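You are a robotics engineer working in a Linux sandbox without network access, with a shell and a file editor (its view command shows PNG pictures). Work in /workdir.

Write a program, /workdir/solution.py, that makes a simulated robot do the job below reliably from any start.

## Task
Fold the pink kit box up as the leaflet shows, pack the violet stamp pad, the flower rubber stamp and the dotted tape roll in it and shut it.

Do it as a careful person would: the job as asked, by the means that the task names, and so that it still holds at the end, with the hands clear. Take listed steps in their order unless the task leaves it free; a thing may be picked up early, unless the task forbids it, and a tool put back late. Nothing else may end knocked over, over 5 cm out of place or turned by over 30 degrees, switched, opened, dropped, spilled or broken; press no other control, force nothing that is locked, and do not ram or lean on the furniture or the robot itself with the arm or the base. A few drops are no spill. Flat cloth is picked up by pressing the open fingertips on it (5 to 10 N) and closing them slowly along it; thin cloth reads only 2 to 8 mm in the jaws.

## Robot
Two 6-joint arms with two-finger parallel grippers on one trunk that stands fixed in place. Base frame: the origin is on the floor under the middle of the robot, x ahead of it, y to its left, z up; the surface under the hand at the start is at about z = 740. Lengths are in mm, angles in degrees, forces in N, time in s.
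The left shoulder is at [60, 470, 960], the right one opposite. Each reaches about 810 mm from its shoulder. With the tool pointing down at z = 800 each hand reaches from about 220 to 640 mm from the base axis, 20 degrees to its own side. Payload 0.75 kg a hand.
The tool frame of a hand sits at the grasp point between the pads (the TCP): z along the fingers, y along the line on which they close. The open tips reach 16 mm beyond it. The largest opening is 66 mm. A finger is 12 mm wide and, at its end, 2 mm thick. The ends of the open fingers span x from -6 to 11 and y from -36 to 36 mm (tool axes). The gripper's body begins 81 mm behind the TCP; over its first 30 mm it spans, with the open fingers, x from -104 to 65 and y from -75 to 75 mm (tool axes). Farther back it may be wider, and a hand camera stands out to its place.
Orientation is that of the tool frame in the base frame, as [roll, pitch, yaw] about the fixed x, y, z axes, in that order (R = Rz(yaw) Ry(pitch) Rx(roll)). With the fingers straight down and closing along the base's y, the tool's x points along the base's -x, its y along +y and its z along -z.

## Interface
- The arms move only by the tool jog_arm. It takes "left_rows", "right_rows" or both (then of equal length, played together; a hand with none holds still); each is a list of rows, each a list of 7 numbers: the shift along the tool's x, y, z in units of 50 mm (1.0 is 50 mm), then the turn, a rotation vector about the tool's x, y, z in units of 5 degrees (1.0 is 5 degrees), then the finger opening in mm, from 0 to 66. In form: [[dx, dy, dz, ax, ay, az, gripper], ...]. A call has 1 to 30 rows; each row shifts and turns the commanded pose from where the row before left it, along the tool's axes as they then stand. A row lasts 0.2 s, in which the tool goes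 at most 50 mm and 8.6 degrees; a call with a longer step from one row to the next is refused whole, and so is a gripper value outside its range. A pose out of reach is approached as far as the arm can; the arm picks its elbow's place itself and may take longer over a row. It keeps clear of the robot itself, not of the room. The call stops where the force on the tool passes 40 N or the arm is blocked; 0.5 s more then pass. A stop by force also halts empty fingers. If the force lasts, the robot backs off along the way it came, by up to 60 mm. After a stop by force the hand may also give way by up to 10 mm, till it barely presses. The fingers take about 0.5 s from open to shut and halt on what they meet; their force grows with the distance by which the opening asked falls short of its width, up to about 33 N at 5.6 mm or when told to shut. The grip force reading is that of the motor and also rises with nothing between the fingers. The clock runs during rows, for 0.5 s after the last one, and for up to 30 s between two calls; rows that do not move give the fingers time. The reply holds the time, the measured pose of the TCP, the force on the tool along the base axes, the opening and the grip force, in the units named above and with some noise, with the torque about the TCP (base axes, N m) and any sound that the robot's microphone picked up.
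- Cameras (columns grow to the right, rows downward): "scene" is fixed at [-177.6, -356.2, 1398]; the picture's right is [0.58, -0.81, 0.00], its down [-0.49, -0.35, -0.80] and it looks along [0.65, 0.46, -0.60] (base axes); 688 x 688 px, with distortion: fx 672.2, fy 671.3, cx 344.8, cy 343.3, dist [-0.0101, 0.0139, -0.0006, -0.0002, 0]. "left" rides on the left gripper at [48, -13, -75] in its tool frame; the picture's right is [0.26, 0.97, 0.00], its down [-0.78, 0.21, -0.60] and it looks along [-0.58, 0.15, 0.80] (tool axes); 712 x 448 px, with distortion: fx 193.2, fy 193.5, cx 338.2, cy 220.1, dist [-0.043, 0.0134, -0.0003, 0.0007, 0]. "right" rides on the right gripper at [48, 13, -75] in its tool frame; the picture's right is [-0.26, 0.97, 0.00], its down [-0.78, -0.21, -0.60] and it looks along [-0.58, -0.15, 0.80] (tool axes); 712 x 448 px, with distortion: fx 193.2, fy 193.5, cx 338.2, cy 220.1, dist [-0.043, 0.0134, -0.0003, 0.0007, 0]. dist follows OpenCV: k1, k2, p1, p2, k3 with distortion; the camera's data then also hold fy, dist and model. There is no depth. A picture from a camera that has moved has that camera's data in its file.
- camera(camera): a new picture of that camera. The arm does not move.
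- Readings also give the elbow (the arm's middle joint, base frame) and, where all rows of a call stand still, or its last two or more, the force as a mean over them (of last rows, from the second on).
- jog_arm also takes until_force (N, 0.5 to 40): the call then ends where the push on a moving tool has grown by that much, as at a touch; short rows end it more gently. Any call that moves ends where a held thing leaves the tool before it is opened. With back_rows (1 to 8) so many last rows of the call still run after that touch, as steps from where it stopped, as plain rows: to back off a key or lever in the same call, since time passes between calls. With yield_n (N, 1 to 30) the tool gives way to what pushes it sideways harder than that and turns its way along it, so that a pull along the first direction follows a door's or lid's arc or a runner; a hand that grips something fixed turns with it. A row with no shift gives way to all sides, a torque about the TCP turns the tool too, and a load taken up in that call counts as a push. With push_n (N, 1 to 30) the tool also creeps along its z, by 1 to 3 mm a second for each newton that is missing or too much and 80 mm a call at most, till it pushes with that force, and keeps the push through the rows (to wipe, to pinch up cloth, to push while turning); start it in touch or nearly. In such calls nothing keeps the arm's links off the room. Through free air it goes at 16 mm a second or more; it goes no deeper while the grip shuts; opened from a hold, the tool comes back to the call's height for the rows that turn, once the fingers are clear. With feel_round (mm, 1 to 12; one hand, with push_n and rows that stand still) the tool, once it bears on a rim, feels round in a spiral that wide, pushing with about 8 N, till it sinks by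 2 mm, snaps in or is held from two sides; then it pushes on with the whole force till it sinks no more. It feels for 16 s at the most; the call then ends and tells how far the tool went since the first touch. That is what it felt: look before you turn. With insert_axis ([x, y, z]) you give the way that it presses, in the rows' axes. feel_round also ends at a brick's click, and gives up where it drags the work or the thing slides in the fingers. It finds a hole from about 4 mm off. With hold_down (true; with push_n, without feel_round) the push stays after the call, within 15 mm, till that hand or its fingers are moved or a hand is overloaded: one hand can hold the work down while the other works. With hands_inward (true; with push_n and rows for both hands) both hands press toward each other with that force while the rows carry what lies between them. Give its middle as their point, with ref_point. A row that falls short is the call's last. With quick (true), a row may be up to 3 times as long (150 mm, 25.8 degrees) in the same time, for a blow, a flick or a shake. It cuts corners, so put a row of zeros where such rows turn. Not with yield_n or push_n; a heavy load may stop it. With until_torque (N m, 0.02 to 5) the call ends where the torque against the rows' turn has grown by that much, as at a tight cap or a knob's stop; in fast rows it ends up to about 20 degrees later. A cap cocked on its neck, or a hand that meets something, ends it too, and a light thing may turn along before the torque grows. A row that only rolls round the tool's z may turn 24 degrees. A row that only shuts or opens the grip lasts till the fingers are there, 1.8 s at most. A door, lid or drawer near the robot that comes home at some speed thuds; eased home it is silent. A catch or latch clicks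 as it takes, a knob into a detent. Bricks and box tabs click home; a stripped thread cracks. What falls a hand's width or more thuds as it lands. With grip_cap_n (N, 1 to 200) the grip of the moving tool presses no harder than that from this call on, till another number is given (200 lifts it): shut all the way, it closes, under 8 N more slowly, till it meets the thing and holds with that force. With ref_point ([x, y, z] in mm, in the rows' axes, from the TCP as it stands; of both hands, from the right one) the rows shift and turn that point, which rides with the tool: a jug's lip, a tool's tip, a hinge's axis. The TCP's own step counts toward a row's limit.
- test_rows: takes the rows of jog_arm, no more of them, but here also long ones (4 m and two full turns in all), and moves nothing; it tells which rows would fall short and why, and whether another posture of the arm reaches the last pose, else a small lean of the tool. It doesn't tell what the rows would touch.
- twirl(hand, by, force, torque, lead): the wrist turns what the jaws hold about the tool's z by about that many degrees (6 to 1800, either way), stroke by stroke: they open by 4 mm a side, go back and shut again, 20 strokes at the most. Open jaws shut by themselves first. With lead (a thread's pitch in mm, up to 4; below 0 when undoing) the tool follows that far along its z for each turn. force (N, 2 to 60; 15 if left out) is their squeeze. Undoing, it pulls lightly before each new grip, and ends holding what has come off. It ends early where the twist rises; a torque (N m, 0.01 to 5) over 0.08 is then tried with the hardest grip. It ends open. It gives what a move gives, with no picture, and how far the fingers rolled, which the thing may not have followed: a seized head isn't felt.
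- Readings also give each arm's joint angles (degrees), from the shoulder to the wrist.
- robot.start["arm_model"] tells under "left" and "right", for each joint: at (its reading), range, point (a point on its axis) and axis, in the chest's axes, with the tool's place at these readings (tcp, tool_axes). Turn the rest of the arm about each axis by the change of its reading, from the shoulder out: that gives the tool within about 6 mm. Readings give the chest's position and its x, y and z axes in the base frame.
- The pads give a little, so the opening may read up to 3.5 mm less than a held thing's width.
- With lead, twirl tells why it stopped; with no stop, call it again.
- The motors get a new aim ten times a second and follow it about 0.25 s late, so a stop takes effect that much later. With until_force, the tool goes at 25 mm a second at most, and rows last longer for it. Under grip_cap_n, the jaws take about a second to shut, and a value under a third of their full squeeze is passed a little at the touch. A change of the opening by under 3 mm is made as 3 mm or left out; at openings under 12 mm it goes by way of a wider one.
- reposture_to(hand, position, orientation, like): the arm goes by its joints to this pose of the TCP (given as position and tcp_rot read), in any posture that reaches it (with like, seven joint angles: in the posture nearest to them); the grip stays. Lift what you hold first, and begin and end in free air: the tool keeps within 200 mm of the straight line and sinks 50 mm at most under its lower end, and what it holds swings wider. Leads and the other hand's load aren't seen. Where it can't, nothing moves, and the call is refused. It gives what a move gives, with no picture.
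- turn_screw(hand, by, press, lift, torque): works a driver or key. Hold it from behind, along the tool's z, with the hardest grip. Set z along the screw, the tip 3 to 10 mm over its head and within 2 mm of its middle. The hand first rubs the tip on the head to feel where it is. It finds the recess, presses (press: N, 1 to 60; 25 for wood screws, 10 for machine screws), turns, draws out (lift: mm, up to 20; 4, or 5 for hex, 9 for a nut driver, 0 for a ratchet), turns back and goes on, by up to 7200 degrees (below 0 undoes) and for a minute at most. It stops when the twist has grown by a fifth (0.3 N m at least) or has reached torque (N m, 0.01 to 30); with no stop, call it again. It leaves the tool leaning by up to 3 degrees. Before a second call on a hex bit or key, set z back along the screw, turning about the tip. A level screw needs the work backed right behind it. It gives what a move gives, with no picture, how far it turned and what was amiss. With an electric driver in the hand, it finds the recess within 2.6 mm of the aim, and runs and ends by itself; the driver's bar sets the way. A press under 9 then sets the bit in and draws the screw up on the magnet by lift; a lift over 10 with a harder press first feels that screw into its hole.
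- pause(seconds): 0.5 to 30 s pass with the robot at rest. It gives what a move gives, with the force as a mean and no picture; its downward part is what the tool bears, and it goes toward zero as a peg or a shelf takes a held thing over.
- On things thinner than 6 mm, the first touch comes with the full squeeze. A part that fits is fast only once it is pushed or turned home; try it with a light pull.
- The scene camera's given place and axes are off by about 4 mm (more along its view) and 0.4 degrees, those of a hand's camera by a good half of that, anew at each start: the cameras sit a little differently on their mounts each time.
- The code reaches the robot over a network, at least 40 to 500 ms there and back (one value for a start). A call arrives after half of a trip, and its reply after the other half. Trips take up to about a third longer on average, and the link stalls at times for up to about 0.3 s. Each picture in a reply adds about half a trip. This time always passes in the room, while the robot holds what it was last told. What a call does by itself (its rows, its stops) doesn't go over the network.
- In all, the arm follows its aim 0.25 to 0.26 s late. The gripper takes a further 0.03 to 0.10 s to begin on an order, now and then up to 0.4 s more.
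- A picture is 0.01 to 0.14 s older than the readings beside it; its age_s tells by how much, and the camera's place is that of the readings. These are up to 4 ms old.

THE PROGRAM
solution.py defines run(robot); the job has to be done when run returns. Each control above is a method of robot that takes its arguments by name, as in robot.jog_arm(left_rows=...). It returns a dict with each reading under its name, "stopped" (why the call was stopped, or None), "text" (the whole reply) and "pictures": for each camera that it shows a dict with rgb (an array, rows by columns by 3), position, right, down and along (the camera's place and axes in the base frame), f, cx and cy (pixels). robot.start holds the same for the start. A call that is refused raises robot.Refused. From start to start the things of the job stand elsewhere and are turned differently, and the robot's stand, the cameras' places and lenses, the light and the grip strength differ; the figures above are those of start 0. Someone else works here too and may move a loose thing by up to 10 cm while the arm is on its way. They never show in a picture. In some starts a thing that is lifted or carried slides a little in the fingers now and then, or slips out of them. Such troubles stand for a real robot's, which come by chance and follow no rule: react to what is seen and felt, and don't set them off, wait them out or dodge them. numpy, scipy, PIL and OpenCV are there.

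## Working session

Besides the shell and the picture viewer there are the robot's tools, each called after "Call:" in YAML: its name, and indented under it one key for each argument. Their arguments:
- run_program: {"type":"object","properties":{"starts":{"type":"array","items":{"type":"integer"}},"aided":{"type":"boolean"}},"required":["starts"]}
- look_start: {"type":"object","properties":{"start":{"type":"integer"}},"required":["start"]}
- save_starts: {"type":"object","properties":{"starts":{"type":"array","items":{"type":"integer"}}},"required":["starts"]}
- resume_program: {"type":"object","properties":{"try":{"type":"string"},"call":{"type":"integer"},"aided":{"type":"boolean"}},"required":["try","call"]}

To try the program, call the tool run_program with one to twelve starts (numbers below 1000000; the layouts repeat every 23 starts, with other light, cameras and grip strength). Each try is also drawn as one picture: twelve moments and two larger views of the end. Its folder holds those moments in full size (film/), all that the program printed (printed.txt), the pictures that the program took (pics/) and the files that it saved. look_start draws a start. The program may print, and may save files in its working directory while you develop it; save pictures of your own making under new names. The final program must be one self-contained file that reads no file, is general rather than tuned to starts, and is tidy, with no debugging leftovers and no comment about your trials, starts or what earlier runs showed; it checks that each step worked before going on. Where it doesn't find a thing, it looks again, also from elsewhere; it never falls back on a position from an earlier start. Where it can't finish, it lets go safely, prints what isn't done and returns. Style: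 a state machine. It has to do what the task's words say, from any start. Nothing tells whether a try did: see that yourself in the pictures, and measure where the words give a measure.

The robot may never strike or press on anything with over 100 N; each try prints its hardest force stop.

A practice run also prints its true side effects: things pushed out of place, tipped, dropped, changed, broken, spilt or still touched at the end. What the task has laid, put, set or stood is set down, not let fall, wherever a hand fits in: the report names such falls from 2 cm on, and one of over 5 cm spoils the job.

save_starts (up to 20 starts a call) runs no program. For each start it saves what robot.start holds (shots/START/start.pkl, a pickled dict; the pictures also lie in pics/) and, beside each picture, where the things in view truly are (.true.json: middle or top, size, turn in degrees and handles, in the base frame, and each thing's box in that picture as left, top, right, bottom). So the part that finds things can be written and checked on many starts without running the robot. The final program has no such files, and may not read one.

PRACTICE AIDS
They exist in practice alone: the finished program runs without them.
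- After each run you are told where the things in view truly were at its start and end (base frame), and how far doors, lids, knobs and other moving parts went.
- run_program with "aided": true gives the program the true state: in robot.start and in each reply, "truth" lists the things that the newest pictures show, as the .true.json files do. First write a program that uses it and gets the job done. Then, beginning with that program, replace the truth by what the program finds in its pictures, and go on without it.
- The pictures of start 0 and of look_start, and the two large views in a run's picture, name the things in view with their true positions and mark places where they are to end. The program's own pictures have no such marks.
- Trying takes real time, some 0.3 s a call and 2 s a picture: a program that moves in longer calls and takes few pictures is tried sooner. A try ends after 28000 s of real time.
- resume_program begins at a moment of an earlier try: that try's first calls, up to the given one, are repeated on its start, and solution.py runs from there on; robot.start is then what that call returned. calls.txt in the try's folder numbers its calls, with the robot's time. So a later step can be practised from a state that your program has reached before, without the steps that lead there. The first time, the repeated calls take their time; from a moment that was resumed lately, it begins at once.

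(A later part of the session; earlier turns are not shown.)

```bash
cd /workdir && cat src/1_geometry.py src/2_vision.py
```

```text
"""Folds the pink kit box, packs the stamp pad, the stamp and the tape roll in it and shuts it.

A hinged model of the card is tracked with the hand cameras, together with the errors of the arms'
joints. Card springs back, so each panel is bent past its place and then measured. The job is a state
machine (STATES, at the end): a state checks its own result, and after trouble the hands let go, the
box is found again and the state is tried anew. Lengths are in mm, forces in N, angles in degrees
(joints and the tracker's state in radians).
"""
import re
from collections import Counter
from itertools import product

import cv2
import numpy as np
from numpy import degrees as deg, radians as rad
from numpy.linalg import norm
from scipy.ndimage import distance_transform_edt, map_coordinates
from scipy.spatial.transform import Rotation


class Trouble(Exception):
    """A step has not worked."""


# ---------------------------------------------------------------- poses and arms

HANDS = ('left', 'right')
OTHER = {'left': 'right', 'right': 'left'}
ZERO = np.zeros(3)
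DOWN = np.array([0, 0, -1.])
TABLE = 740.
TIP = 16.9                          # from the TCP to the fingertips
PAD = np.array([2.5, 0, TIP])       # the middle of the shut fingertips
UPPER_ARM, FOREARM, WRIST = np.array([59.55, 300.]), 300., 199.7
TOOL_AXES = np.array([[0, 0, 1.], [0, 1, 0], [-1, 0, 0]])


def turn(vector):
    return cv2.Rodrigues(np.asarray(vector, float))[0]


def turn_of(R):
    return Rotation.from_matrix(R).as_rotvec()


def Rx(a):
    return turn([a, 0, 0])


def Ry(a):
    return turn([0, a, 0])


def Rz(a):
    return turn([0, 0, a])


def unit(v):
    return np.asarray(v, float) / (norm(v) + 1e-12)


def pose(R=np.eye(3), p=ZERO):
    T = np.eye(4)
    T[:3, :3], T[:3, 3] = R, p
    return T


def flat_pose(x, y, yaw, z):
    return pose(Rz(rad(yaw)), [x, y, z])


def yaw_of(T):
    return deg(np.arctan2(T[1, 0], T[0, 0]))


def inv(T):
    return pose(T[:3, :3].T, -T[:3, :3].T @ T[:3, 3])


def app(T, points):
    return np.asarray(points, float) @ T[:3, :3].T + T[:3, 3]


def up(T, height):
    return pose(p=[0, 0, height]) @ T


def at(R, place, point):
    """The pose with axes R that has the given point of the tool at the place."""
    return pose(R, np.asarray(place, float) - R @ np.asarray(point, float))


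def between(A, B, t):
    return pose(A[:3, :3] @ turn(t * turn_of(A[:3, :3].T @ B[:3, :3])), A[:3, 3] + t * (B[:3, 3] - A[:3, 3]))


def fingers_down(closing):
    y = unit([closing[0], closing[1], 0])
    return np.stack([np.cross(y, DOWN), y, DOWN], 1)


def pointing(bearing, tilt, roll=0):
    """Tool axes with the fingers tilted from straight down toward the bearing."""
    return Rz(rad(bearing)) @ Ry(rad(90 - tilt)) @ Rx(rad(roll)) @ TOOL_AXES


def lowest_tip(R, opening, side=0):
    """The lowest point of the fingertips, or of the one on the given side, in tool axes."""
    def lowest(values, axis):
        return values.mean() if abs(R[2, axis]) < .02 else values[np.argmin(values * R[2, axis])]
    ys = np.array([side] if side else [-1, 1]) * opening / 2
    return np.array([lowest(np.array([-6., 11]), 0), lowest(ys, 1), TIP])


def shoulder(hand):
    return np.array([60., 470. if hand == 'left' else -470., 960.])


def bearing(hand, place):
    return deg(np.arctan2(place[1] - shoulder(hand)[1], place[0] - shoulder(hand)[0]))


def chain(hand, q):
    """The tool's pose, and a point and the axis of each joint."""
    s = -1 if hand == 'left' else 1
    start, R0 = shoulder(hand), Rz(s * q[0])
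    R1 = R0 @ Ry(q[1])
    elbow, R2 = start + R1 @ [UPPER_ARM[0], 0, UPPER_ARM[1]], R1 @ Ry(q[2] - np.pi / 2)
    wrist, R3 = elbow + R2[:, 0] * FOREARM, R2 @ Rx(s * q[3])
    R4 = R3 @ Ry(q[4])
    T = pose(R4 @ Rx(s * q[5]) @ TOOL_AXES, wrist + R4[:, 0] * WRIST)
    axes = [[0, 0, s], R0[:, 1], R0[:, 1], s * R2[:, 0], R3[:, 1], s * R4[:, 0]]
    return T, np.array([start, start, elbow, wrist, wrist, wrist]), np.array(axes)


def fk(hand, q):
    return chain(hand, q)[0]


def ik(hand, T):
    """The joints for a pose, with the elbow up and the wrist bent down; None out of reach."""
    s = -1 if hand == 'left' else 1
    w = T[:3, 3] - T[:3, 2] * WRIST - shoulder(hand)
    out, upper = np.hypot(w[0], w[1]), norm(UPPER_ARM)
    cosine = (upper ** 2 + w @ w - FOREARM ** 2) / (2 * upper * norm(w))
    if abs(cosine) >= 1:
        return None
    rise = np.arctan2(w[2], out) + np.arccos(cosine)
    dip = np.arctan2(upper * np.sin(rise) - w[2], out - upper * np.cos(rise))
    yaw, lift = np.arctan2(w[1], w[0]), np.arctan2(UPPER_ARM[1], UPPER_ARM[0]) - rise
    M = (Rz(yaw) @ Ry(dip)).T @ T[:3, :3] @ TOOL_AXES.T
    return np.array([s * yaw, lift, dip - lift + np.pi / 2, s * np.arctan2(M[1, 0], -M[2, 0]),
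                     np.arccos(np.clip(M[0, 0], -1, 1)), s * np.arctan2(M[0, 1], M[0, 2])])


def read_pose(reading, hand):
    R = Rotation.from_euler('xyz', reading[hand + '_tcp_rot'], degrees=True).as_matrix()
    return pose(R, reading[hand + '_position'])


def read_joints(reading, hand):
    return rad(np.array(reading[hand + '_joint angles'])[[0, 1, 3, 4, 5, 6]])


# ---------------------------------------------------------------- the card

def mirrored(outline):
    return [(-x, y) for x, y in outline[::-1]]


HALF = 1.4                          # half the card's thickness
SIDE = [(91.5, -68.3), (141, -68.3), (141, 68.3), (91.5, 68.3)]
BACK_EAR = [(95, 68.3), (139, 68.3), (139, 105.5), (128.7, 125), (95, 125)]
FRONT_EAR = [(95, -68.3), (95, -128.8), (129, -128.8), (139, -108), (139, -68.3)]
WING = [(87, 127.3), (96, 129.3), (105.3, 135.6), (116, 148.7), (128, 172), (128, 231), (87, 247.5)]
TAB = [(33, -174.8), (35, -177.8), (66, -177.8), (68, -174.8), (86, -174.8), (88.5, -127.3)]
# name: parent, a point and the axis of the crease, outline; as they lie in the flat blank, front at -y
PANELS = {
    'base': (None, None, None, [(-91.5, -71.5), (91.5, -71.5), (91.5, 71.5), (-91.5, 71.5)]),
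    'right side': ('base', (91.5, 0), (0, -1), SIDE),
    'left side': ('base', (-91.5, 0), (0, 1), mirrored(SIDE)),
    'right back ear': ('right side', (0, 68.3), (1, 0), BACK_EAR),
    'left back ear': ('left side', (0, 68.3), (1, 0), mirrored(BACK_EAR)),
    'right front ear': ('right side', (0, -68.3), (-1, 0), FRONT_EAR),
    'left front ear': ('left side', (0, -68.3), (-1, 0), mirrored(FRONT_EAR)),
    'front wall': ('base', (0, -71.5), (-1, 0), [(-92, -120.7), (92, -120.7), (92, -71.5), (-92, -71.5)]),
    'wall top': ('front wall', (0, -120.7), (-1, 0),
                 [(-88.5, -127.3), (88.5, -127.3), (88.5, -120.7), (-88.5, -120.7)]),
    'inner wall': ('wall top', (0, -127.3), (-1, 0), mirrored(TAB) + TAB),
    'back wall': ('base', (0, 71.5), (1, 0), [(-92, 71.5), (92, 71.5), (92, 120.7), (-92, 120.7)]),
    'lid': ('back wall', (0, 120.7), (1, 0), [(-87.8, 120.7), (87.8, 120.7), (87.8, 254.1), (-87.8, 254.1)]),
    'right wing': ('lid', (87, 0), (0, -1), WING),
    'left wing': ('lid', (-87, 0), (0, 1), mirrored(WING)),
    'flap': ('lid', (0, 253.3), (1, 0), [(-82.4, 253.3), (82.4, 253.3), (70.4, 294.3), (-70.4, 294.3)]),
}
NAMES = list(PANELS)
HINGES = NAMES[1:]
DEPTH = {'right side': 49.5, 'left side': 49.5, 'right wing': 41, 'left wing': 41, 'flap': 41, 'wall top': 54.1}
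KEEPS = .6                          # the share of a bend that a crease keeps
WALL, LID = 49.2, 133.              # height of the front and back walls, length of the lid


def panel_poses(box, angles):
    poses = {'base': box}
    for name in HINGES:
        parent, point, axis, _ = PANELS[name]
        R, p = turn(np.array([*axis, 0.]) * rad(angles.get(name, 0))), np.array([*point, 0.])
        poses[name] = poses[parent] @ pose(R, p - R @ p)
    return poses


def crease(poses, name):
    """Axes on a crease: x toward the panel as it lies flat, y along the crease, z off its parent."""
    parent, point, axis, _ = PANELS[name]
    axis = np.array([*axis, 0.])
    return poses[parent] @ pose(np.stack([np.cross(-DOWN, axis), -axis, -DOWN], 1), [*point, 0])


def radial(angle):
    """In a crease's axes: the way along a panel that stands at the angle, and the way it folds."""
    c, s = np.cos(rad(angle)), np.sin(rad(angle))
    return np.array([c, 0, s]), np.array([-s, 0, c])


def lineage(name):
    return [] if name == 'base' else lineage(PANELS[name][0]) + [name]


def subdivided(outline, parts=5):
    a = np.array(outline, float)
    t = np.arange(parts)[None, :, None] / parts
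    points = (a[:, None] * (1 - t) + np.roll(a, -1, 0)[:, None] * t).reshape(-1, 2)
    return np.c_[points, np.zeros(len(points))]


RIMS = {name: subdivided(PANELS[name][3]) for name in NAMES}


def outlines(poses):
    return [app(poses[name], RIMS[name]) for name in NAMES]


def inside(outline, xy):
    a = np.array(outline, float)
    b, x, y = np.roll(a, -1, 0), xy[:, 0:1], xy[:, 1:2]
    with np.errstate(all='ignore'):
        left = x < a[:, 0] + (y - a[:, 1]) * (b[:, 0] - a[:, 0]) / (b[:, 1] - a[:, 1])
    return (((a[:, 1] > y) != (b[:, 1] > y)) & left).sum(1) % 2 == 1


def hidden(poses, eye, points):
    """Whether the rays from the eye through the points meet any panel."""
    met = np.zeros(len(points), bool)
    for name in NAMES:
        back = inv(poses[name])
        e, p = app(back, eye), app(back, points)
        t = e[2] / np.where(np.abs(e[2] - p[:, 2]) < 1e-9, 1e-9, e[2] - p[:, 2])
        met |= (t > 0) & inside(PANELS[name][3], (e + t[:, None] * (p - e))[:, :2])
    return met


# ---------------------------------------------------------------- pictures

CARD_COLOUR = np.array([.4117, .2957, .2927])
CELL = 4.                           # the plan of the table: rows go along x, columns along y
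PLAN_X, PLAN_Y = np.arange(120, 780, CELL), np.arange(-600, 600, CELL)
PLAN = np.stack(np.meshgrid(PLAN_X, PLAN_Y, indexing='ij'), -1)


def project(lens, camera, points):
    """Pixels of points; those far outside the view stay outside it, on their side."""
    d = app(inv(camera), points)
    z = np.maximum(d[..., 2], np.hypot(d[..., 0], d[..., 1]) / 2.8 + 1e-9)
    x, y = d[..., 0] / z, d[..., 1] / z
    k1, k2, p1, p2, k3 = lens['dist']
    r2 = x * x + y * y
    k = 1 + k1 * r2 + k2 * r2 ** 2 + k3 * r2 ** 3
    return np.stack([lens['f'] * (x * k + 2 * p1 * x * y + p2 * (r2 + 2 * x * x)) + lens['cx'],
                     lens['fy'] * (y * k + p1 * (r2 + 2 * y * y) + 2 * p2 * x * y) + lens['cy']], -1)


def sample(image, pixels, order=1):
    return map_coordinates(image, [pixels[..., 1], pixels[..., 0]], order=order, mode='nearest')


def peaks(profiles, places):
    """Place and height of each profile's peak."""
    j, i = np.clip(profiles.argmax(1), 1, profiles.shape[1] - 2), np.arange(len(profiles))
    a, b, c = profiles[i, j - 1], profiles[i, j], profiles[i, j + 1]
    shift = np.clip(.5 * (a - c) / np.minimum(a - 2 * b + c, -1e-9), -.5, .5)
    return places[j] + (places[1] - places[0]) * shift, b


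def climb(score, start, steps, halvings):
    """Raises the score by changing one number at a time, in ever smaller steps."""
    best, top = np.array(start, float), score(start)
    for scale in .5 ** np.arange(halvings):
        for _ in range(12):
            before = top
            for step in np.r_[np.diag(steps), -np.diag(steps)] * scale:
                value = score(best + step)
                if value > top:
                    best, top = best + step, value
            if top == before:
                break
    return best, top


def on_plan(shapes):
    """The cells of the plan under the outlines."""
    mask = np.zeros(PLAN.shape[:2], np.uint8)
    for points in shapes:
        cells = (points[:, 1::-1] - [PLAN_Y[0], PLAN_X[0]]) / CELL
        cv2.fillPoly(mask, [np.round(cells * 16).astype(np.int32)], 1, shift=4)
    return mask > 0


def plan_value(layer, points):
    return sample(layer, (np.asarray(points)[..., 1::-1] - [PLAN_Y[0], PLAN_X[0]]) / CELL)


def distance_to(mask):
    return distance_transform_edt(~mask) * CELL if mask.any() else np.full(mask.shape, 999.)


class View:
    """A hand camera's picture with the arm's readings, and the hues that tell things apart."""

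    def __init__(self, hand, picture, reading, gains):
        self.hand, self.lens = hand, picture
        U, _, V = np.linalg.svd(np.stack([picture['right'], picture['down'], picture['along']], 1))
        self.q, self.tool = read_joints(reading, hand), read_pose(reading, hand)
        self.mount = inv(self.tool) @ pose(U @ V, picture['position'])
        self.opening = reading[hand + '_gripper_width']
        self.rgb = cv2.GaussianBlur(picture['rgb'].astype(np.float32), (0, 0), .6) * np.float32(gains)
        total = self.rgb.sum(-1)
        self.light = total / 3
        self.red = (self.rgb[..., 0] - self.rgb[..., 1]) / (total + 20)
        self.warm = (self.rgb[..., 1] - self.rgb[..., 2]) / (total + 20)
        lit = self.light[np.abs(self.red) > .04]
        self.level = np.percentile(lit, 70) if len(lit) > 50 else 120
        dark = (self.light < .5 * self.level) & (self.red < .05) | (self.light < .25 * self.level)
        self.dark = cv2.dilate(dark.astype(np.uint8), np.ones((3, 3)))
        pink = self.red - np.maximum(self.warm - .045, 0) - np.maximum(-self.warm - .04, 0)
        self.card = np.clip((pink - .035) / .04, -1, 1) * (1 - self.dark)    # 1 card, -1 not, 0 unknown

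    def paint(self, camera, shapes):
        mask = np.zeros(self.light.shape, np.uint8)
        for points in shapes:
            cv2.fillPoly(mask, [np.round(project(self.lens, camera, points) * 16).astype(np.int32)], 1, shift=4)
        return mask

    def from_above(self, camera, layer, height):
        """A layer of the picture laid out on the plan; 0 where it is out of view or seen too flat."""
        points = np.dstack([PLAN, np.full(PLAN.shape[:2], height)])
        pixels = project(self.lens, camera, points).astype(np.float32)
        steep = norm(PLAN - camera[:2, 3], axis=-1) < 2 * (camera[2, 3] - height)
        return cv2.remap(layer.astype(np.float32), pixels[..., 0], pixels[..., 1], cv2.INTER_LINEAR) * steep


def total_under(layer, mask):
    return cv2.mean(layer, mask)[0] * cv2.countNonZero(mask)


# ---------------------------------------------------------------- tracking the box and the arms' errors

# The state: six joint errors and six camera errors for each arm, the box's place and turn, the hinges,
# and the shake of the one picture.
ARM, BOX, ANGLES, SHAKE, SIZE = {'left': 0, 'right': 12}, 24, 30, 44, 50
FINGER_EDGES = [((-1.6, .2, 16), (-23.7, 6.3, -45), 14), ((7.9, 4.1, 16), (16.4, 21.2, -25), 12),
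                ((0, .1, 16.3), (6, .1, 16.3), 3)]
CARRIES = np.array([[hinge in lineage(name) for hinge in HINGES] for name in NAMES])


def edge_samples():
    """Points along the panels' edges, with their outward normals, panels and edge numbers."""
    rows = []
    for k, name in enumerate(NAMES):
        corners = np.array(PANELS[name][3], float)
        for j, (a, b) in enumerate(zip(corners, np.roll(corners, -1, 0))):
< truncated lines 381-424 >
...Rz(b[5]) @ Ry(b[4]) @ Rx(b[3]), b[:3])

    def angles(self, x=None):
        return dict(zip(HINGES, deg((self.x if x is None else x)[ANGLES:SHAKE])))

    def poses(self, x=None):
        return panel_poses(self.box(x), self.angles(x))

    def crease(self, name):
        return crease(self.poses(), name)

    def offsets(self, hand):
        return self.x[ARM[hand]:ARM[hand] + 6]

    def reset(self, i, value, sigma):
        self.x[i] = value
        self.P[i, :] = self.P[:, i] = 0
        self.P[i, i] = sigma ** 2

    def expect(self, name, angle, sigma):
        self.reset(ANGLES + HINGES.index(name), rad(angle), rad(sigma))

    def place(self, box):
        self.x[[BOX, BOX + 1, BOX + 5]] = box[0, 3], box[1, 3], rad(yaw_of(box))

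    def loosen(self, shift):
        """Allows for the box having slid by about so much."""
        free = [BOX, BOX + 1, BOX + 5]
        self.P[free, free] += np.array([shift, shift, rad(shift / 3)]) ** 2

    def true_pose(self, hand, q, tool, x=None):
        errors = (self.x if x is None else x)[ARM[hand]:ARM[hand] + 6]
        return fk(hand, q + errors) @ inv(fk(hand, q)) @ tool

    def mount(self, view, x):
        errors = x[ARM[view.hand] + 6:ARM[view.hand] + 12]
        return pose(p=errors[:3]) @ view.mount @ pose(turn(errors[3:]))

    def camera(self, view, x=None):
        x = self.x if x is None else x
        shake = pose(turn(x[SHAKE + 3:]), x[SHAKE:SHAKE + 3])
        return self.true_pose(view.hand, view.q, view.tool, x) @ self.mount(view, x) @ shake

    def finger_edges(self, view, x, reach):
        """Measures the fingers' edges: sensitivities, pixel errors and weights."""
        rows = []
        for side, (a, b, count) in product((-1, 1), FINGER_EDGES):
            a, b, core = [np.array([p[0], side * (p[1] + view.opening / 2), p[2]]) for p in (a, b, (3, 1, 0))]
            rows += [(a + t * (b - a), unit(b - a), core) for t in np.linspace(.07, .97, count)]
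        points, tangents, cores = [np.array(column) for column in zip(*rows)]
        camera, first = self.mount(view, x), ARM[view.hand] + 6
        pixels, normals, slopes = edge_pixels(view, camera, points, tangents)
        sign = np.sign((normals * (pixels - project(view.lens, camera, cores))).sum(1))[:, None]
        places = np.arange(-reach - 1.5, reach + 1.6, .5)
        light = sample(view.light, pixels[:, None] + (normals * sign)[:, None] * places[:, None])
        errors, strength = peaks((light[:, 4:] - light[:, :-4]) / (light[:, :-4] + 30), places[2:-2])
        J = -edge_rows(camera, points, slopes * sign, twists(lambda y: self.mount(view, y), x, range(first, first + 6)))
        ok = strength > .35
        return J[ok], errors[ok], np.full(ok.sum(), 3.)

    def skyline(self, view, x):
        """The card's edge points that should be seen against something else."""
        camera, poses = self.camera(view, x), self.poses(x)
        T = np.array([poses[name] for name in NAMES])[EDGE_PANEL]
        middle = np.einsum('nij,nj->ni', T[:, :3, :3], EDGE_POINT) + T[:, :3, 3]
        outward, face = np.einsum('nij,nj->ni', T[:, :3, :3], EDGE_NORMAL), T[:, :3, 2]
        sight, tangents = camera[:3, 3] - middle, np.cross(face, outward)
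        lift = face * (HALF * np.sign((sight * face).sum(1)) * ((sight * outward).sum(1) <= 0))[:, None]
        points, beyond = middle + lift, np.cross(tangents, sight)
        beyond *= (np.sign((beyond * (outward + lift)).sum(1)) / (norm(beyond, axis=1) + 1e-9))[:, None]
        pixels, normals, slopes = edge_pixels(view, camera, points, tangents)
        sign = np.where((slopes * beyond).sum(1) < 0, -1, 1)[:, None]
        ok = ((pixels > 4) & (pixels < np.array(view.light.shape[::-1]) - 5)).all(1)
        ok &= sight @ camera[:3, 2] < -.35 * norm(sight, axis=1)
        for gap in (np.full(len(ok), 2.), np.maximum(4 / (norm(slopes, axis=1) + 1e-9), 4)):
            ok[ok] = ~hidden(poses, camera[:3, 3], points[ok] + beyond[ok] * gap[ok, None])
        return [a[ok] for a in (points, pixels, normals * sign, slopes * sign, EDGE_PANEL, EDGE_NUMBER)]

    def card_edges(self, view, x, sigmas):
        """Measures the card's edges: sensitivities, pixel errors, weights, tolerances; and how many are due."""
        points, pixels, normals, slopes, panel, number = self.skyline(view, x)
        if len(points) < 10:
            return np.zeros((0, SIZE)), ZERO[:0], ZERO[:0], ZERO[:0], 0
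        own, poses = [*range(ARM[view.hand], ARM[view.hand] + 12), *range(SHAKE, SIZE)], self.poses(x)
        J = edge_rows(self.box(x), points, slopes, twists(self.box, x, range(BOX, ANGLES)))
        J -= edge_rows(self.camera(view, x), points, slopes, twists(lambda y: self.camera(view, y), x, own))
        for j, name in enumerate(HINGES):
            F = crease(poses, name)
            J[:, ANGLES + j] = CARRIES[panel, j] * (np.cross(points - F[:3, 3], F[:3, 1]) * slopes).sum(1)
        reach = np.clip(sigmas * np.sqrt(((J @ self.P) * J).sum(1)), 2.5, 40)[:, None]
        places = np.arange(-np.ceil(reach.max()) - 2, np.ceil(reach.max()) + 2.1, .5)
        line = pixels[:, None] + normals[:, None] * places[:, None]
        red, dark, places = sample(view.red, line), sample(view.dark, line, 0), places[2:-2]
        inner, outer = red[:, :-4], red[:, 4:]
        void = (dark[:, :-4] + dark[:, 4:] > 0) | (inner < .01) | (outer > .03) | (np.abs(places) > reach + 1)
        errors, strength = peaks(np.where(void, 0, inner - outer) * (1 - .3 * np.abs(places) / (reach + 1)), places)
        ok = strength > .03
        weights = 4 / (1 + np.bincount(number[ok], minlength=number.max() + 1)[number] / 4)
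        due = (~dark[:, 2:-2][:, np.abs(places) < 2.6].any(1)).sum()
        return J[ok], errors[ok], weights[ok], np.maximum(reach[ok, 0] / 5, .5), due

    def update(self, view, fingers=False):
        """Takes a picture in if the model can be fitted to it, and tells whether it could."""
        joints = np.arange(6) + ARM[view.hand]
        moved = np.abs(view.q - self.postures.get(view.hand, view.q + 1)).max()
        self.P[joints, joints] += rad(.25) ** 2 * min(moved / .5, 1)
        self.postures[view.hand] = view.q
        for i, sigma in enumerate([.3] * 3 + [rad(.08)] * 3):
            self.reset(SHAKE + i, 0, sigma)
        x = self.x
        for _ in range(3):
            x, information, view.fit = self.fit(view, x, fingers)
            if view.fit > .85:
                break
        if view.fit < .5:
            return False
        P = np.linalg.inv(information)
        self.x, self.P = x, (P + P.T) / 2
        return True

    def fit(self, view, x, fingers):
        """A robust fit from x on, in ever narrower searches; also gives the share of the edges that it meets."""
        prior = np.linalg.inv(self.P)
        for k, sigmas in enumerate((3, 2.5, 1.7, 1.2, .8, .5, .3, .15, .05)):
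            J, errors, weights, tolerance, due = self.card_edges(view, x, sigmas)
            count, power, step = len(errors), 1 if k < 4 else 2, np.zeros(SIZE)
            if fingers:
                more = self.finger_edges(view, x, max(2, 12 - 2 * k))
                J, errors, weights = [np.r_[a, b] for a, b in zip((J, errors, weights), more)]
                tolerance = np.r_[tolerance, np.full(len(errors) - count, max(.5, 2.5 - .5 * k))]
            for _ in range(8):
                w = weights * (.5 / tolerance / (1 + ((errors - J @ step) / tolerance) ** 2)) ** power
                information = J.T @ (J * w[:, None]) + prior
                step = np.linalg.solve(information, J.T @ (w * errors) - prior @ (x - self.x))
            x = x + step
        return x, information, (np.abs(errors - J @ step)[:count] < 1.2).sum() / max(due, 25)

    def search(self, view):
        """Looks for the box, folded as it is, anywhere on the table."""
        seen, found = view.from_above(self.camera(view), view.card, TABLE + HALF), []
        seen, half = np.pad(seen, 80), 80
        for yaw in range(0, 360, 5):
            shapes = outlines(panel_poses(flat_pose(PLAN_X[half], PLAN_Y[half], yaw, 0), self.angles()))
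            card = on_plan(shapes)[:2 * half + 1, :2 * half + 1]
            template = card - .7 * (~card & (distance_to(card) < 24))
            _, top, _, (j, i) = cv2.minMaxLoc(cv2.matchTemplate(np.float32(seen), np.float32(template), cv2.TM_CCORR))
            found.append((top, PLAN_X[i], PLAN_Y[j], yaw))
        self.place(flat_pose(*max(found)[1:], 0))

    def match(self, view, hinges):
        """Moves the box and the given hinges (name: range) till the model covers the picture's pink."""
        camera, count = self.camera(view), len(hinges)
        free = [BOX, BOX + 1, BOX + 5] + [ANGLES + HINGES.index(name) for name in hinges]
        low, high = rad(np.reshape(list(hinges.values()), (count, 2))).T

        def state(values):
            x = self.x.copy()
            x[free] = *values[:3], *np.clip(values[3:], low, high)
            return x

        def cover(values):
            x = state(values)
            change = norm((x - self.x)[BOX:BOX + 2]) + np.abs(deg(x - self.x)[BOX + 5:SHAKE]).sum()
            return total_under(view.card, view.paint(camera, outlines(self.poses(x)))) - 1.5 * change
        grid = list(product(*[np.arange(a, b + .01, rad(3 * count)) for a, b in zip(low, high)]))
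        fits = [climb(cover, self.x[free], [12, 12, rad(4)] + [rad(4)] * count, 4)]
        for start in (self.x[free], fits[0][0]) if hinges else ():
            start = max((np.r_[start[:3], angles] for angles in grid), key=cover)
            fits.append(climb(cover, start, [12, 12, rad(4)] + [rad(4)] * count, 4))
        x = state(max(fits, key=lambda fit: fit[1])[0])
        self.place(self.box(x))
        self.loosen(4)
        for name in hinges:
            self.expect(name, self.angles(x)[name], 4)


# ---------------------------------------------------------------- the table and the things to pack

class Table:
    """A plan of the table top: how far it goes, and where other things stand on it."""

    def __init__(self, tracker, views):
        card = on_plan(outlines(tracker.poses()))
        ring = ~card & (distance_to(card) < 30)
        layers = [[view.from_above(tracker.camera(view), layer * (1 - view.dark), TABLE)
                   for layer in (1, view.red, view.warm, view.light / view.level)] for view in views]
        seen, red, warm, light = np.moveaxis(np.array(layers), 1, 0)
        seen = seen > .99
        self.hue = np.median(red[seen & ring]), np.median(warm[seen & ring])
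        bare = (seen & self.is_bare(red, warm)).any(0) | card
        bare = cv2.morphologyEx(bare.astype(np.uint8), cv2.MORPH_OPEN, np.ones((3, 3)))
        parts = cv2.connectedComponents(bare, connectivity=4)[1]
        hull = cv2.convexHull(np.argwhere(parts == np.median(parts[card]))[:, ::-1].astype(np.int32))
        self.top = cv2.fillConvexPoly(np.zeros_like(bare), hull, 1) > 0
        self.taken = cv2.morphologyEx(np.uint8(self.top & (bare == 0)), cv2.MORPH_OPEN, np.ones((3, 3))) > 0
        self.edge = np.median(PLAN_X[self.top[:, np.abs(PLAN_Y - 50) < 200].argmax(0)])
        white = (seen & (np.abs(red - .01) < .025) & (np.abs(warm - .03) < .04) & (light > .8)).any(0)
        white &= (bare == 0) & (PLAN[..., 0] > self.edge + 150) & (distance_to(self.top) < 60)
        self.to_leaflet = distance_to(cv2.morphologyEx(np.uint8(white), cv2.MORPH_OPEN, np.ones((8, 8))) > 0)

    def is_bare(self, red, warm):
        return (np.abs(red - self.hue[0]) < .028) & (np.abs(warm - self.hue[1]) < .035)


def is_violet(view):
    return (view.warm < -.05) & (view.red > .01)


def is_yellow(view):
    return (view.warm > .165) & (view.red > .03)


def is_wood(view):
    return (view.warm > .06) & (view.warm <= .165) & (view.red > .025)


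class Item:
    """A thing to pack: its size as it lies, its place and turn, and its place in the box."""

    def __init__(self, name, size, is_colour, slot, is_round=False):
        self.name, self.is_colour, self.slot = name, is_colour, slot
        self.flat_size = self.size = size
        self.is_round, self.place = is_round, None

    def pose(self):
        return flat_pose(*self.place, TABLE)

    def corners(self, place=None, size=None):
        length, width, height = size or self.size
        if self.is_round and length == width:
            rim = [(length / 2 * np.cos(a), width / 2 * np.sin(a)) for a in np.arange(16) * np.pi / 8]
        else:
            rim = [(x * length / 2, y * width / 2) for x, y in ((1, 1), (-1, 1), (-1, -1), (1, -1))]
        T = flat_pose(*(self.place if place is None else place), TABLE)
        return app(T, [(x, y, z) for z in (0, height) for x, y in rim])

    def footprint(self):
        corners = self.corners()
        return corners[:len(corners) // 2]

    def radius(self):
        return norm(self.footprint()[0, :2] - self.place[:2])

    def find(self, view, camera, table, region):
        """Looks for the item in a region of the plan. Gives how well it was seen, its place and its size."""
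        own = self.is_colour(view)
        others = (is_violet(view) | is_yellow(view) | is_wood(view)) & ~own
        ground = (view.card > .5) & ~own | table.is_bare(view.red, view.warm)
        votes = np.float32(own) - ground - (others if self.is_colour is is_wood else 0)
        blob = cv2.blur(view.from_above(camera, np.float32(own) - .5 * others, TABLE + 15), (11, 11)) * region
        blob *= cv2.blur(view.from_above(camera, ground, TABLE + 15), (27, 27)) > .3
        if blob.max() < .15:
            return 0, None, None

        def cover(place, size, layer=votes):
            hull = cv2.convexHull(np.float32(project(view.lens, camera, self.corners(place, size))))
            mask = cv2.fillConvexPoly(np.zeros(own.shape, np.uint8), np.int32(np.round(hull * 16)), 1, shift=4)
            return total_under(layer, mask)
        length, width, height = self.flat_size
        xy, fits = PLAN[np.unravel_index(blob.argmax(), blob.shape)], []
        for size, weight in (self.flat_size, 1), ((length, height, width), .85):
            turns = not (self.is_round and size == self.flat_size)
            for yaw in (0, 45, 90, 135) if turns else (0,):
                place, score = climb(lambda p: cover(p, size), [*xy, yaw], [6, 6, 16 * turns], 5)
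                fits.append((score * weight, tuple(place), size))
        _, place, size = max(fits)
        pixels = project(view.lens, camera, self.corners(place, size))
        whole = (pixels > 0).all() and (pixels < own.shape[::-1]).all()
        share = cover(place, size) / (cover(place, size, np.ones_like(votes)) + 1)
        return share * (1 if whole else .5), np.array(place), size


def kit_items():
    return [Item('stamp pad', (70, 46, 17), is_violet, (0, 3)),
            Item('rubber stamp', (42, 42, 19), is_wood, (-54, 3)),
            Item('tape roll', (45, 45, 18), is_yellow, (55, 3), is_round=True)]
```

```bash
cd /workdir && cat src/3_rig.py
```

```text
# ---------------------------------------------------------------- driving the soft arms

STIFFNESS = np.array([73, 276, 260, 62, 100, 60.])      # of the joints, N m per radian
PARK = {'left': pose(pointing(-20, 0), [280, 400, 1020]), 'right': pose(pointing(20, 0), [280, -400, 1020])}
FULL_GRIP = 200


def lead(q, way):
    """How far the command has to lead joints that move the given ways, for friction and sag."""
    out = UPPER_ARM[0] * np.cos(q[1]) + UPPER_ARM[1] * np.sin(q[1])
    friction = np.array([.22, .36 + .0017 * abs(out), .48, .13, .13, .13])
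    return rad(friction * way + [0, -.1 - .0007 * out, -.07, 0, 0, 0])


class Arm:
    """What an arm was last told: the commanded pose, and the joints, grip and push that were meant."""

    def __init__(self, hand, reading):
        self.hand, self.grip = hand, float(np.clip(reading[hand + '_gripper_width'], 0, 66))
        self.start_over(reading)

    def start_over(self, reading):
        self.command, self.goal, self.push = read_pose(reading, self.hand), self.joints(reading), ZERO
        self.pull, self.way, self.run = self.goal, np.zeros(6), np.zeros(6)

    def joints(self, reading):
        coarse, fine = read_joints(reading, self.hand), ik(self.hand, read_pose(reading, self.hand))
        return fine if fine is not None and np.abs(fine - coarse).max() < .005 else coarse

    def command_for(self, q, push):
        """The pose to ask for so that the arm gets to q and its fingertips push with the given force."""
        T, points, axes = chain(self.hand, q)
        pull = q + np.cross(axes, app(T, [0, 0, 16]) - points) @ push / 1000 / STIFFNESS
        moved = np.abs(pull - self.pull) > rad(.04)
        way = np.where(moved, np.sign(pull - self.pull), self.way)
        self.run = np.where(way == self.way, self.run, 0) + np.abs(pull - self.pull) * moved
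        self.way, self.pull = way, np.where(moved, pull, self.pull)
        return fk(self.hand, pull + lead(q, way))

    def learn(self, reading):
        """After a move through free air: puts the joints' miss down to our record of the command."""
        miss = self.goal - self.joints(reading)
        if np.abs(miss[[3, 5]]).max() > rad(.8):
            miss[[3, 5]] = miss[[3, 5]].sum() / 2 * np.cos(self.goal[4])
        miss = .8 * np.where(self.run > rad(.1), miss, 0)
        self.command = self.command @ inv(fk(self.hand, self.goal)) @ fk(self.hand, self.goal - miss)
        self.pull = self.pull - miss


class Rig:
    """The robot and all that is known of the scene. Poses here are true ones, not the arms' readings."""

    def __init__(self, robot):
        self.robot, self.reading, self.tracker = robot, robot.start, Tracker()
        self.arms = {hand: Arm(hand, robot.start) for hand in HANDS}
        self.gains = {hand: np.ones(3) for hand in HANDS}
        self.table, self.items = None, kit_items()
        self.clicks, self.holder = 0, None

    def now(self, hand):
        return self.tracker.true_pose(hand, read_joints(self.reading, hand), read_pose(self.reading, hand))

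    def aim(self, hand):
        return fk(hand, self.arms[hand].goal + self.tracker.offsets(hand))

    def miss(self, hand):
        return app(self.now(hand), PAD) - app(self.aim(hand), PAD)

    def opening(self, hand):
        return self.reading[hand + '_gripper_width']

    def pressing(self, hand):
        return self.arms[hand].push.any()

    def angle(self, name):
        return self.tracker.angles()[name]

    def joints(self, hand, T):
        q = ik(hand, T)
        if q is None or q[4] < rad(6):
            raise Trouble(f'a place is out of the {hand} hand\'s reach')
        return q - self.tracker.offsets(hand)

    def play(self, tracks, free=False, restarts=4, **options):
        """Runs tracks (hand: rows of joints, grip and push) of the same length together."""
        steps, last = [], {hand: self.arms[hand].command for hand in tracks}
        for i in range(len(next(iter(tracks.values())))):
            new = {hand: self.arms[hand].command_for(track[i][0], track[i][2]) for hand, track in tracks.items()}
            moves = [inv(last[hand]) @ new[hand] for hand in tracks]
            parts = 1 + int(max(max(norm(D[:3, 3]) / 49, deg(norm(turn_of(D[:3, :3]))) / 8.4) for D in moves))
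            steps += [(i, {hand: between(last[hand], new[hand], (j + 1) / parts) for hand in tracks})
                      for j in range(parts)]
            last = new
        for first in range(0, len(steps), 30):
            batch, rows = steps[first:first + 30], {hand + '_rows': [] for hand in tracks}
            for (i, step), hand in product(batch, tracks):
                arm = self.arms[hand]
                D = inv(arm.command) @ step[hand]
                arm.command, (arm.goal, arm.grip, arm.push) = step[hand], tracks[hand][i]
                rows[hand + '_rows'].append(np.r_[D[:3, 3] / 50, deg(turn_of(D[:3, :3])) / 5, arm.grip].tolist())
            self.take(self.robot.jog_arm(**rows, **options))
            why = self.reading['stopped']
            if why:                 # a stop puts both arms' commands where the hands are
                held = {hand: (arm.goal, arm.grip, arm.push) for hand, arm in self.arms.items() if self.pressing(hand)}
                for arm in self.arms.values():
                    arm.start_over(self.reading)
                if 'left the tool' not in why or not restarts:
                    raise Trouble('a move was stopped')
                row = re.search(r'row (\d+)', why)
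                i = batch[min(int(row.group(1)), len(batch)) - 1 if row else -1][0]
                rest = {hand: track[i:] for hand, track in tracks.items()}
                still = {hand: [row] * len(next(iter(rest.values()))) for hand, row in held.items()}
                return self.play({**still, **rest}, free, restarts - 1, **options)
        for hand in tracks:
            if norm(self.miss(hand)) > 35:
                raise Trouble(f'the {hand} hand is held back')
            if free and not self.pressing(hand):
                self.arms[hand].learn(self.reading)

    def take(self, reading):
        self.reading = reading
        self.clicks += sum(line.count('click') for line in reading['text'].splitlines() if line.startswith('heard'))

    def follow(self, hand, path, **options):
        """Runs a path: rows of pose, grip and push."""
        self.play({hand: [(self.joints(hand, T), grip, push) for T, grip, push in path]}, **options)

    def go(self, hand, *goals, grip=None, push=ZERO, step=15, **options):
        """Goes in straight lines through the poses, easing into the last."""
        poses, A = [], self.aim(hand)
        for k, B in enumerate(goals):
            length = norm(A[:3, 3] - B[:3, 3])
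            n = int(np.ceil(max(length / step, deg(norm(turn_of(A[:3, :3].T @ B[:3, :3]))) / 6, 1)))
            shares = list(np.arange(1, n + 1) / n)
            if k == len(goals) - 1 and length / n > 5:
                shares.insert(-1, 1 - .3 / n)
            poses += [between(A, B, t) for t in shares]
            A = B
        self.follow(hand, [(T, self.arms[hand].grip if grip is None else grip, push) for T in poses], **options)

    def jaws(self, hand, grip, rows=3, cap=FULL_GRIP):
        self.follow(hand, [(self.aim(hand), grip, ZERO)] * rows, grip_cap_n=cap)

    def swing(self, hand, T, grip=None):
        """A track to the pose that is straight in the joints."""
        arm, q = self.arms[hand], self.joints(hand, T)
        n = max(1, int(np.ceil((np.abs(q - arm.goal) / rad([3, 3, 3, 6, 6, 7])).max())))
        return [(arm.goal + (q - arm.goal) * t / n, arm.grip if grip is None else grip, ZERO)
                for t in [*range(1, n), n - .4, n - .1, n]]

    def settle(self, hand, tries=2):
        arm = self.arms[hand]
        for _ in range(tries):
            if norm(self.miss(hand)) > .7:
                arm.pull, arm.run = arm.joints(self.reading), np.zeros(6)
                self.play({hand: [(arm.goal, arm.grip, arm.push)]}, free=True)

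    def wait(self, seconds):
        self.take(self.robot.pause(seconds=seconds))

    def snap(self, hand):
        return View(hand, self.robot.camera(camera=hand)['pictures'][hand], self.reading, self.gains[hand])

    def see(self, hand, slide=1.5):
        """Corrects the box's place from where the hand is."""
        self.tracker.loosen(slide)
        if not self.tracker.update(self.snap(hand)):
            raise Trouble('the box is not as it was')


# ---------------------------------------------------------------- choosing poses

def hand_balls(hand, opening):
    """Balls (x, y, z, radius) that fill the hand's body and then its fingers, in tool axes."""
    camera = -15 if hand == 'left' else 15
    balls = [(x, y, z, 12) for x in (-13, 18) for y in (-63, -32, 0, 32, 63) for z in (-93, -105)]
    balls += [(55, camera, -86, 15), (38, camera, -98, 10)] + [(0, 0, z, 32) for z in (-135, -165, -200)]
    balls += [(x, y, z, 15) for x in (-45, -68, -89) for y in (-11, 11) for z in (-107, -127)]
    finger = ((-11, 17, -45, 12), (9, 17, -45, 12), (0, 20, -68, 14), (-5, 11, -20, 8), (7, 11, -20, 8))
    balls += [(x, side * (opening / 2 + y), z, r) for side in (-1, 1) for x, y, z, r in finger]
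    return np.array(balls, float)


def arm_balls(hand, q, opening):
    """Balls that fill the hand and the forearm; the last 15 are the fingers' and the forearm's."""
    (T, points, _), balls = chain(hand, q), hand_balls(hand, opening)
    forearm = [[*(points[3] + t * (points[2] - points[3])), 36] for t in (.15, .35, .55, .8, 1)]
    return np.r_[np.c_[app(T, balls[:, :3]), balls[:, 3]], forearm]


def arm_now(rig, hand):
    return arm_balls(hand, read_joints(rig.reading, hand) + rig.tracker.offsets(hand), rig.opening(hand))


def swept(rig, hand, path):
    return np.concatenate([arm_balls(hand, rig.joints(hand, T) + rig.tracker.offsets(hand), opening)
                           for T, opening, *_ in path])


def gap(A, B):
    return (norm(A[:, None, :3] - B[None, :, :3], axis=2) - A[:, None, 3] - B[None, :, 3]).min()


def card_gap(poses, balls):
    gaps = []
    for name, T in poses.items():
        p = app(inv(T), balls[:, :3])
        beyond = np.maximum(np.maximum(RIMS[name].min(0) - p, p - RIMS[name].max(0)), 0)
        gaps.append((norm(beyond, axis=1) - balls[:, 3]).min() - HALF)
    return min(gaps)


def room_gap(rig, balls):
    """The least distance to the table, the robot's stand and the leaflet, which leans away."""
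    x, z, r = balls[:, 0], balls[:, 2], balls[:, 3]
    gaps = np.minimum(z - TABLE, np.hypot(np.maximum(x - 178, 0), np.maximum(z - 835, 0)))
    if rig.table:
        gaps = np.minimum(gaps, plan_value(rig.table.to_leaflet, balls[:, :2]) + .25 * (z - TABLE))
    return (gaps - r).min()


def comfort(q):
    """1 or more well away from the joints' limits and a straight wrist or elbow; 0 at the least that works."""
    d = deg(q)
    return min((d[4] - 13) / 14, (122 - d[4]) / 10, (d[2] - 28) / 22, (170 - d[2]) / 10, (68 - d[1]) / 8,
               (125 - abs(d[3])) / 25, (168 - abs(d[5])) / 15)


def rate(rig, hand, path, avoid=None, fingers_clear=False):
    """Rates rows of pose, opening and panels to keep off (or None): about 1 if easy, under 0 if not to be done."""
    marks = []
    for T, opening, panels in path:
        q = ik(hand, T)
        if q is None:
            return -9
        marks.append(comfort(q - rig.tracker.offsets(hand) * [1, 1, 1, 0, 1, 0]))
        if marks[-1] < 0:
            return marks[-1] - 1
        balls = arm_balls(hand, q, opening)
        marks.append((room_gap(rig, balls) - 1) / 8)
        if panels:
            marks.append((card_gap(panels, balls if fingers_clear else balls[:-15]) - 3) / 12)
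        if avoid is not None:
            marks.append((gap(balls, avoid) - 4) / 20)
    return min(min(marks), 1) + .02 * min(np.mean(marks), 3)


def choose(options, rating, cost, purpose):
    """The option with the best rating less its cost."""
    best, top, mark = None, -np.inf, -9
    for option in sorted(options, key=lambda o: cost(*o)):
        if 1.06 - cost(*option) <= top:
            break
        value = rating(*option)
        if value - cost(*option) > top:
            best, top, mark = option, value - cost(*option), value
    if mark < -.6:
        raise Trouble('there is no way to ' + purpose)
    return best


# ---------------------------------------------------------------- plain moves and looks

def above_all(rig, T):
    """The pose, raised if need be to the height at which a hand travels."""
    top = max(points[:, 2].max() for points in outlines(rig.tracker.poses()))
    return up(T, max(0, max(850, top + 50) - T[2, 3]))


def rise(rig, hand):
    high = above_all(rig, rig.aim(hand))
    if high[2, 3] > rig.aim(hand)[2, 3] + 1:
        rig.go(hand, high, step=25)


def park(rig, *hands):
    for hand in hands:
        if norm(rig.aim(hand)[:3, 3] - PARK[hand][:3, 3]) > 40:
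            rise(rig, hand)
            rig.play({hand: rig.swing(hand, PARK[hand])}, free=True)


def travel(rig, hand, T, grip):
    """Goes over the top of the box to the pose; an idle other hand makes way."""
    rise(rig, hand)
    high, other = above_all(rig, T), arm_now(rig, OTHER[hand])
    way = [q + rig.tracker.offsets(hand) for q, _, _ in rig.swing(hand, high) + rig.swing(hand, T)[-1:]]
    if not rig.pressing(OTHER[hand]) and min(gap(arm_balls(hand, q, 66), other) for q in way) < 60:
        park(rig, OTHER[hand])
    rig.play({hand: rig.swing(hand, high, grip)}, free=True)
    if high[2, 3] > T[2, 3] + 1:
        rig.go(hand, T, step=25, free=True)


def touch(rig, hand, R, place, tip, force):
    """Comes down on the place until the tip stalls, and presses; gives how much higher the tip stands."""
    goal = at(R, place, tip)
    rig.go(hand, up(goal, 3), step=6)
    height = app(rig.now(hand), tip)[2] - place[2]
    for depth in np.arange(1, -10, -2.):
        rig.go(hand, up(goal, depth))
        before, height = height, app(rig.now(hand), tip)[2] - place[2]
        if before - height < .7 and height - depth > 1.2:
            rig.go(hand, up(goal, height), push=DOWN * force)
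            return height
    raise Trouble('a fingertip found nothing to press on')


def hold(rig, hand, spots, path, panels=None):
    """Presses the box down on one of the spots (panel, x, y), clear of the other hand's path."""
    avoid, poses, grip = swept(rig, OTHER[hand], path), rig.tracker.poses(), 12

    def contact(k, toward, tilt, roll):
        R = pointing(toward, tilt) @ Rz(rad(roll))
        return R, app(poses[spots[k][0]], [*spots[k][1:], HALF]), lowest_tip(R, grip)

    def rating(*option):
        T = at(*contact(*option))
        return rate(rig, hand, [(T, grip, panels or poses), (T, grip, poses), (up(T, 60), grip, None)], avoid)
    bearings = np.arange(0, 121, 30) * (-1 if hand == 'left' else 1)
    option = choose(product(range(len(spots)), bearings, (10, 20, 30, 40), (0, 180)), rating,
                    lambda k, toward, tilt, roll: tilt / 300 + k / 100, 'hold the box down')
    travel(rig, hand, up(at(*contact(*option)), 12), grip)
    rig.holder = hand
    touch(rig, hand, *contact(*option), 24)


def unhold(rig, hand, height=20):
    T = rig.aim(hand)
    rig.go(hand, T)
    rig.go(hand, up(T, height), step=8)


def look_down(rig, hand, target, across, distance):
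    """A picture of the target from above, with its long side along the given direction."""
    b, poses = rad(bearing(hand, target)), rig.tracker.poses()
    avoid = arm_now(rig, OTHER[hand]) if rig.pressing(OTHER[hand]) else None

    def vantage(tilt, flip, twist, farther):
        R = turn(rad(tilt) * np.array([np.sin(b), -np.cos(b), 0])) @ fingers_down(Rz(rad(flip + twist)) @ across)
        return at(R, target, np.array([48, 0, -75]) + (distance + farther) * np.array([-.14, 0, .99]))
    option = choose(product((0, 10, 20, 30, 40), (0, 180), (0, -25, 25), (0, 40, 80, -40)),
                    lambda *o: rate(rig, hand, [(up(vantage(*o), dz), 66, poses) for dz in (0, -15)], avoid, True),
                    lambda tilt, flip, twist, farther: tilt / 120 + abs(twist) / 150 + abs(farther) / 250, 'look')
    travel(rig, hand, vantage(*option), 66)
    return rig.snap(hand)


def inspect(rig, hand, spot, axis, distance, hinges=None):
    """Looks down on a spot of the blank, finds the box again and measures the hinges (name: range)."""
    tracker, hinges = rig.tracker, hinges or {}
    for attempt in range(3):
        box = tracker.box()
        view = look_down(rig, hand, app(box, [*spot, 0]), box[:3, axis], distance + 50 * attempt)
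        before = tracker.x.copy(), tracker.P.copy()
        tracker.match(view, hinges)
        if tracker.update(view):
            return view
        tracker.x, tracker.P = before
        if attempt and not rig.pressing(OTHER[hand]):
            find_box(rig, hand, hinges)
    raise Trouble('the box does not look as it should')


def find_box(rig, hand, hinges=None, fingers=False):
    """Searches the table for the box, from one place after another."""
    tracker = rig.tracker
    x, y = np.clip(tracker.box()[:2, 3], [350, -100], [450, 150])
    for dx, dy in (0, 40), (70, 0), (-60, 0), (0, -100), (0, 150):
        view = look_down(rig, hand, np.array([x + dx, y + dy, TABLE]), [0, 1, 0], 350)
        before = tracker.x.copy(), tracker.P.copy()
        tracker.search(view)
        tracker.match(view, hinges or {})
        tracker.loosen(10)
        if tracker.update(view, fingers) and view.fit > .65:
            return view
        tracker.x, tracker.P = before
    raise Trouble('the box is not to be found')
```

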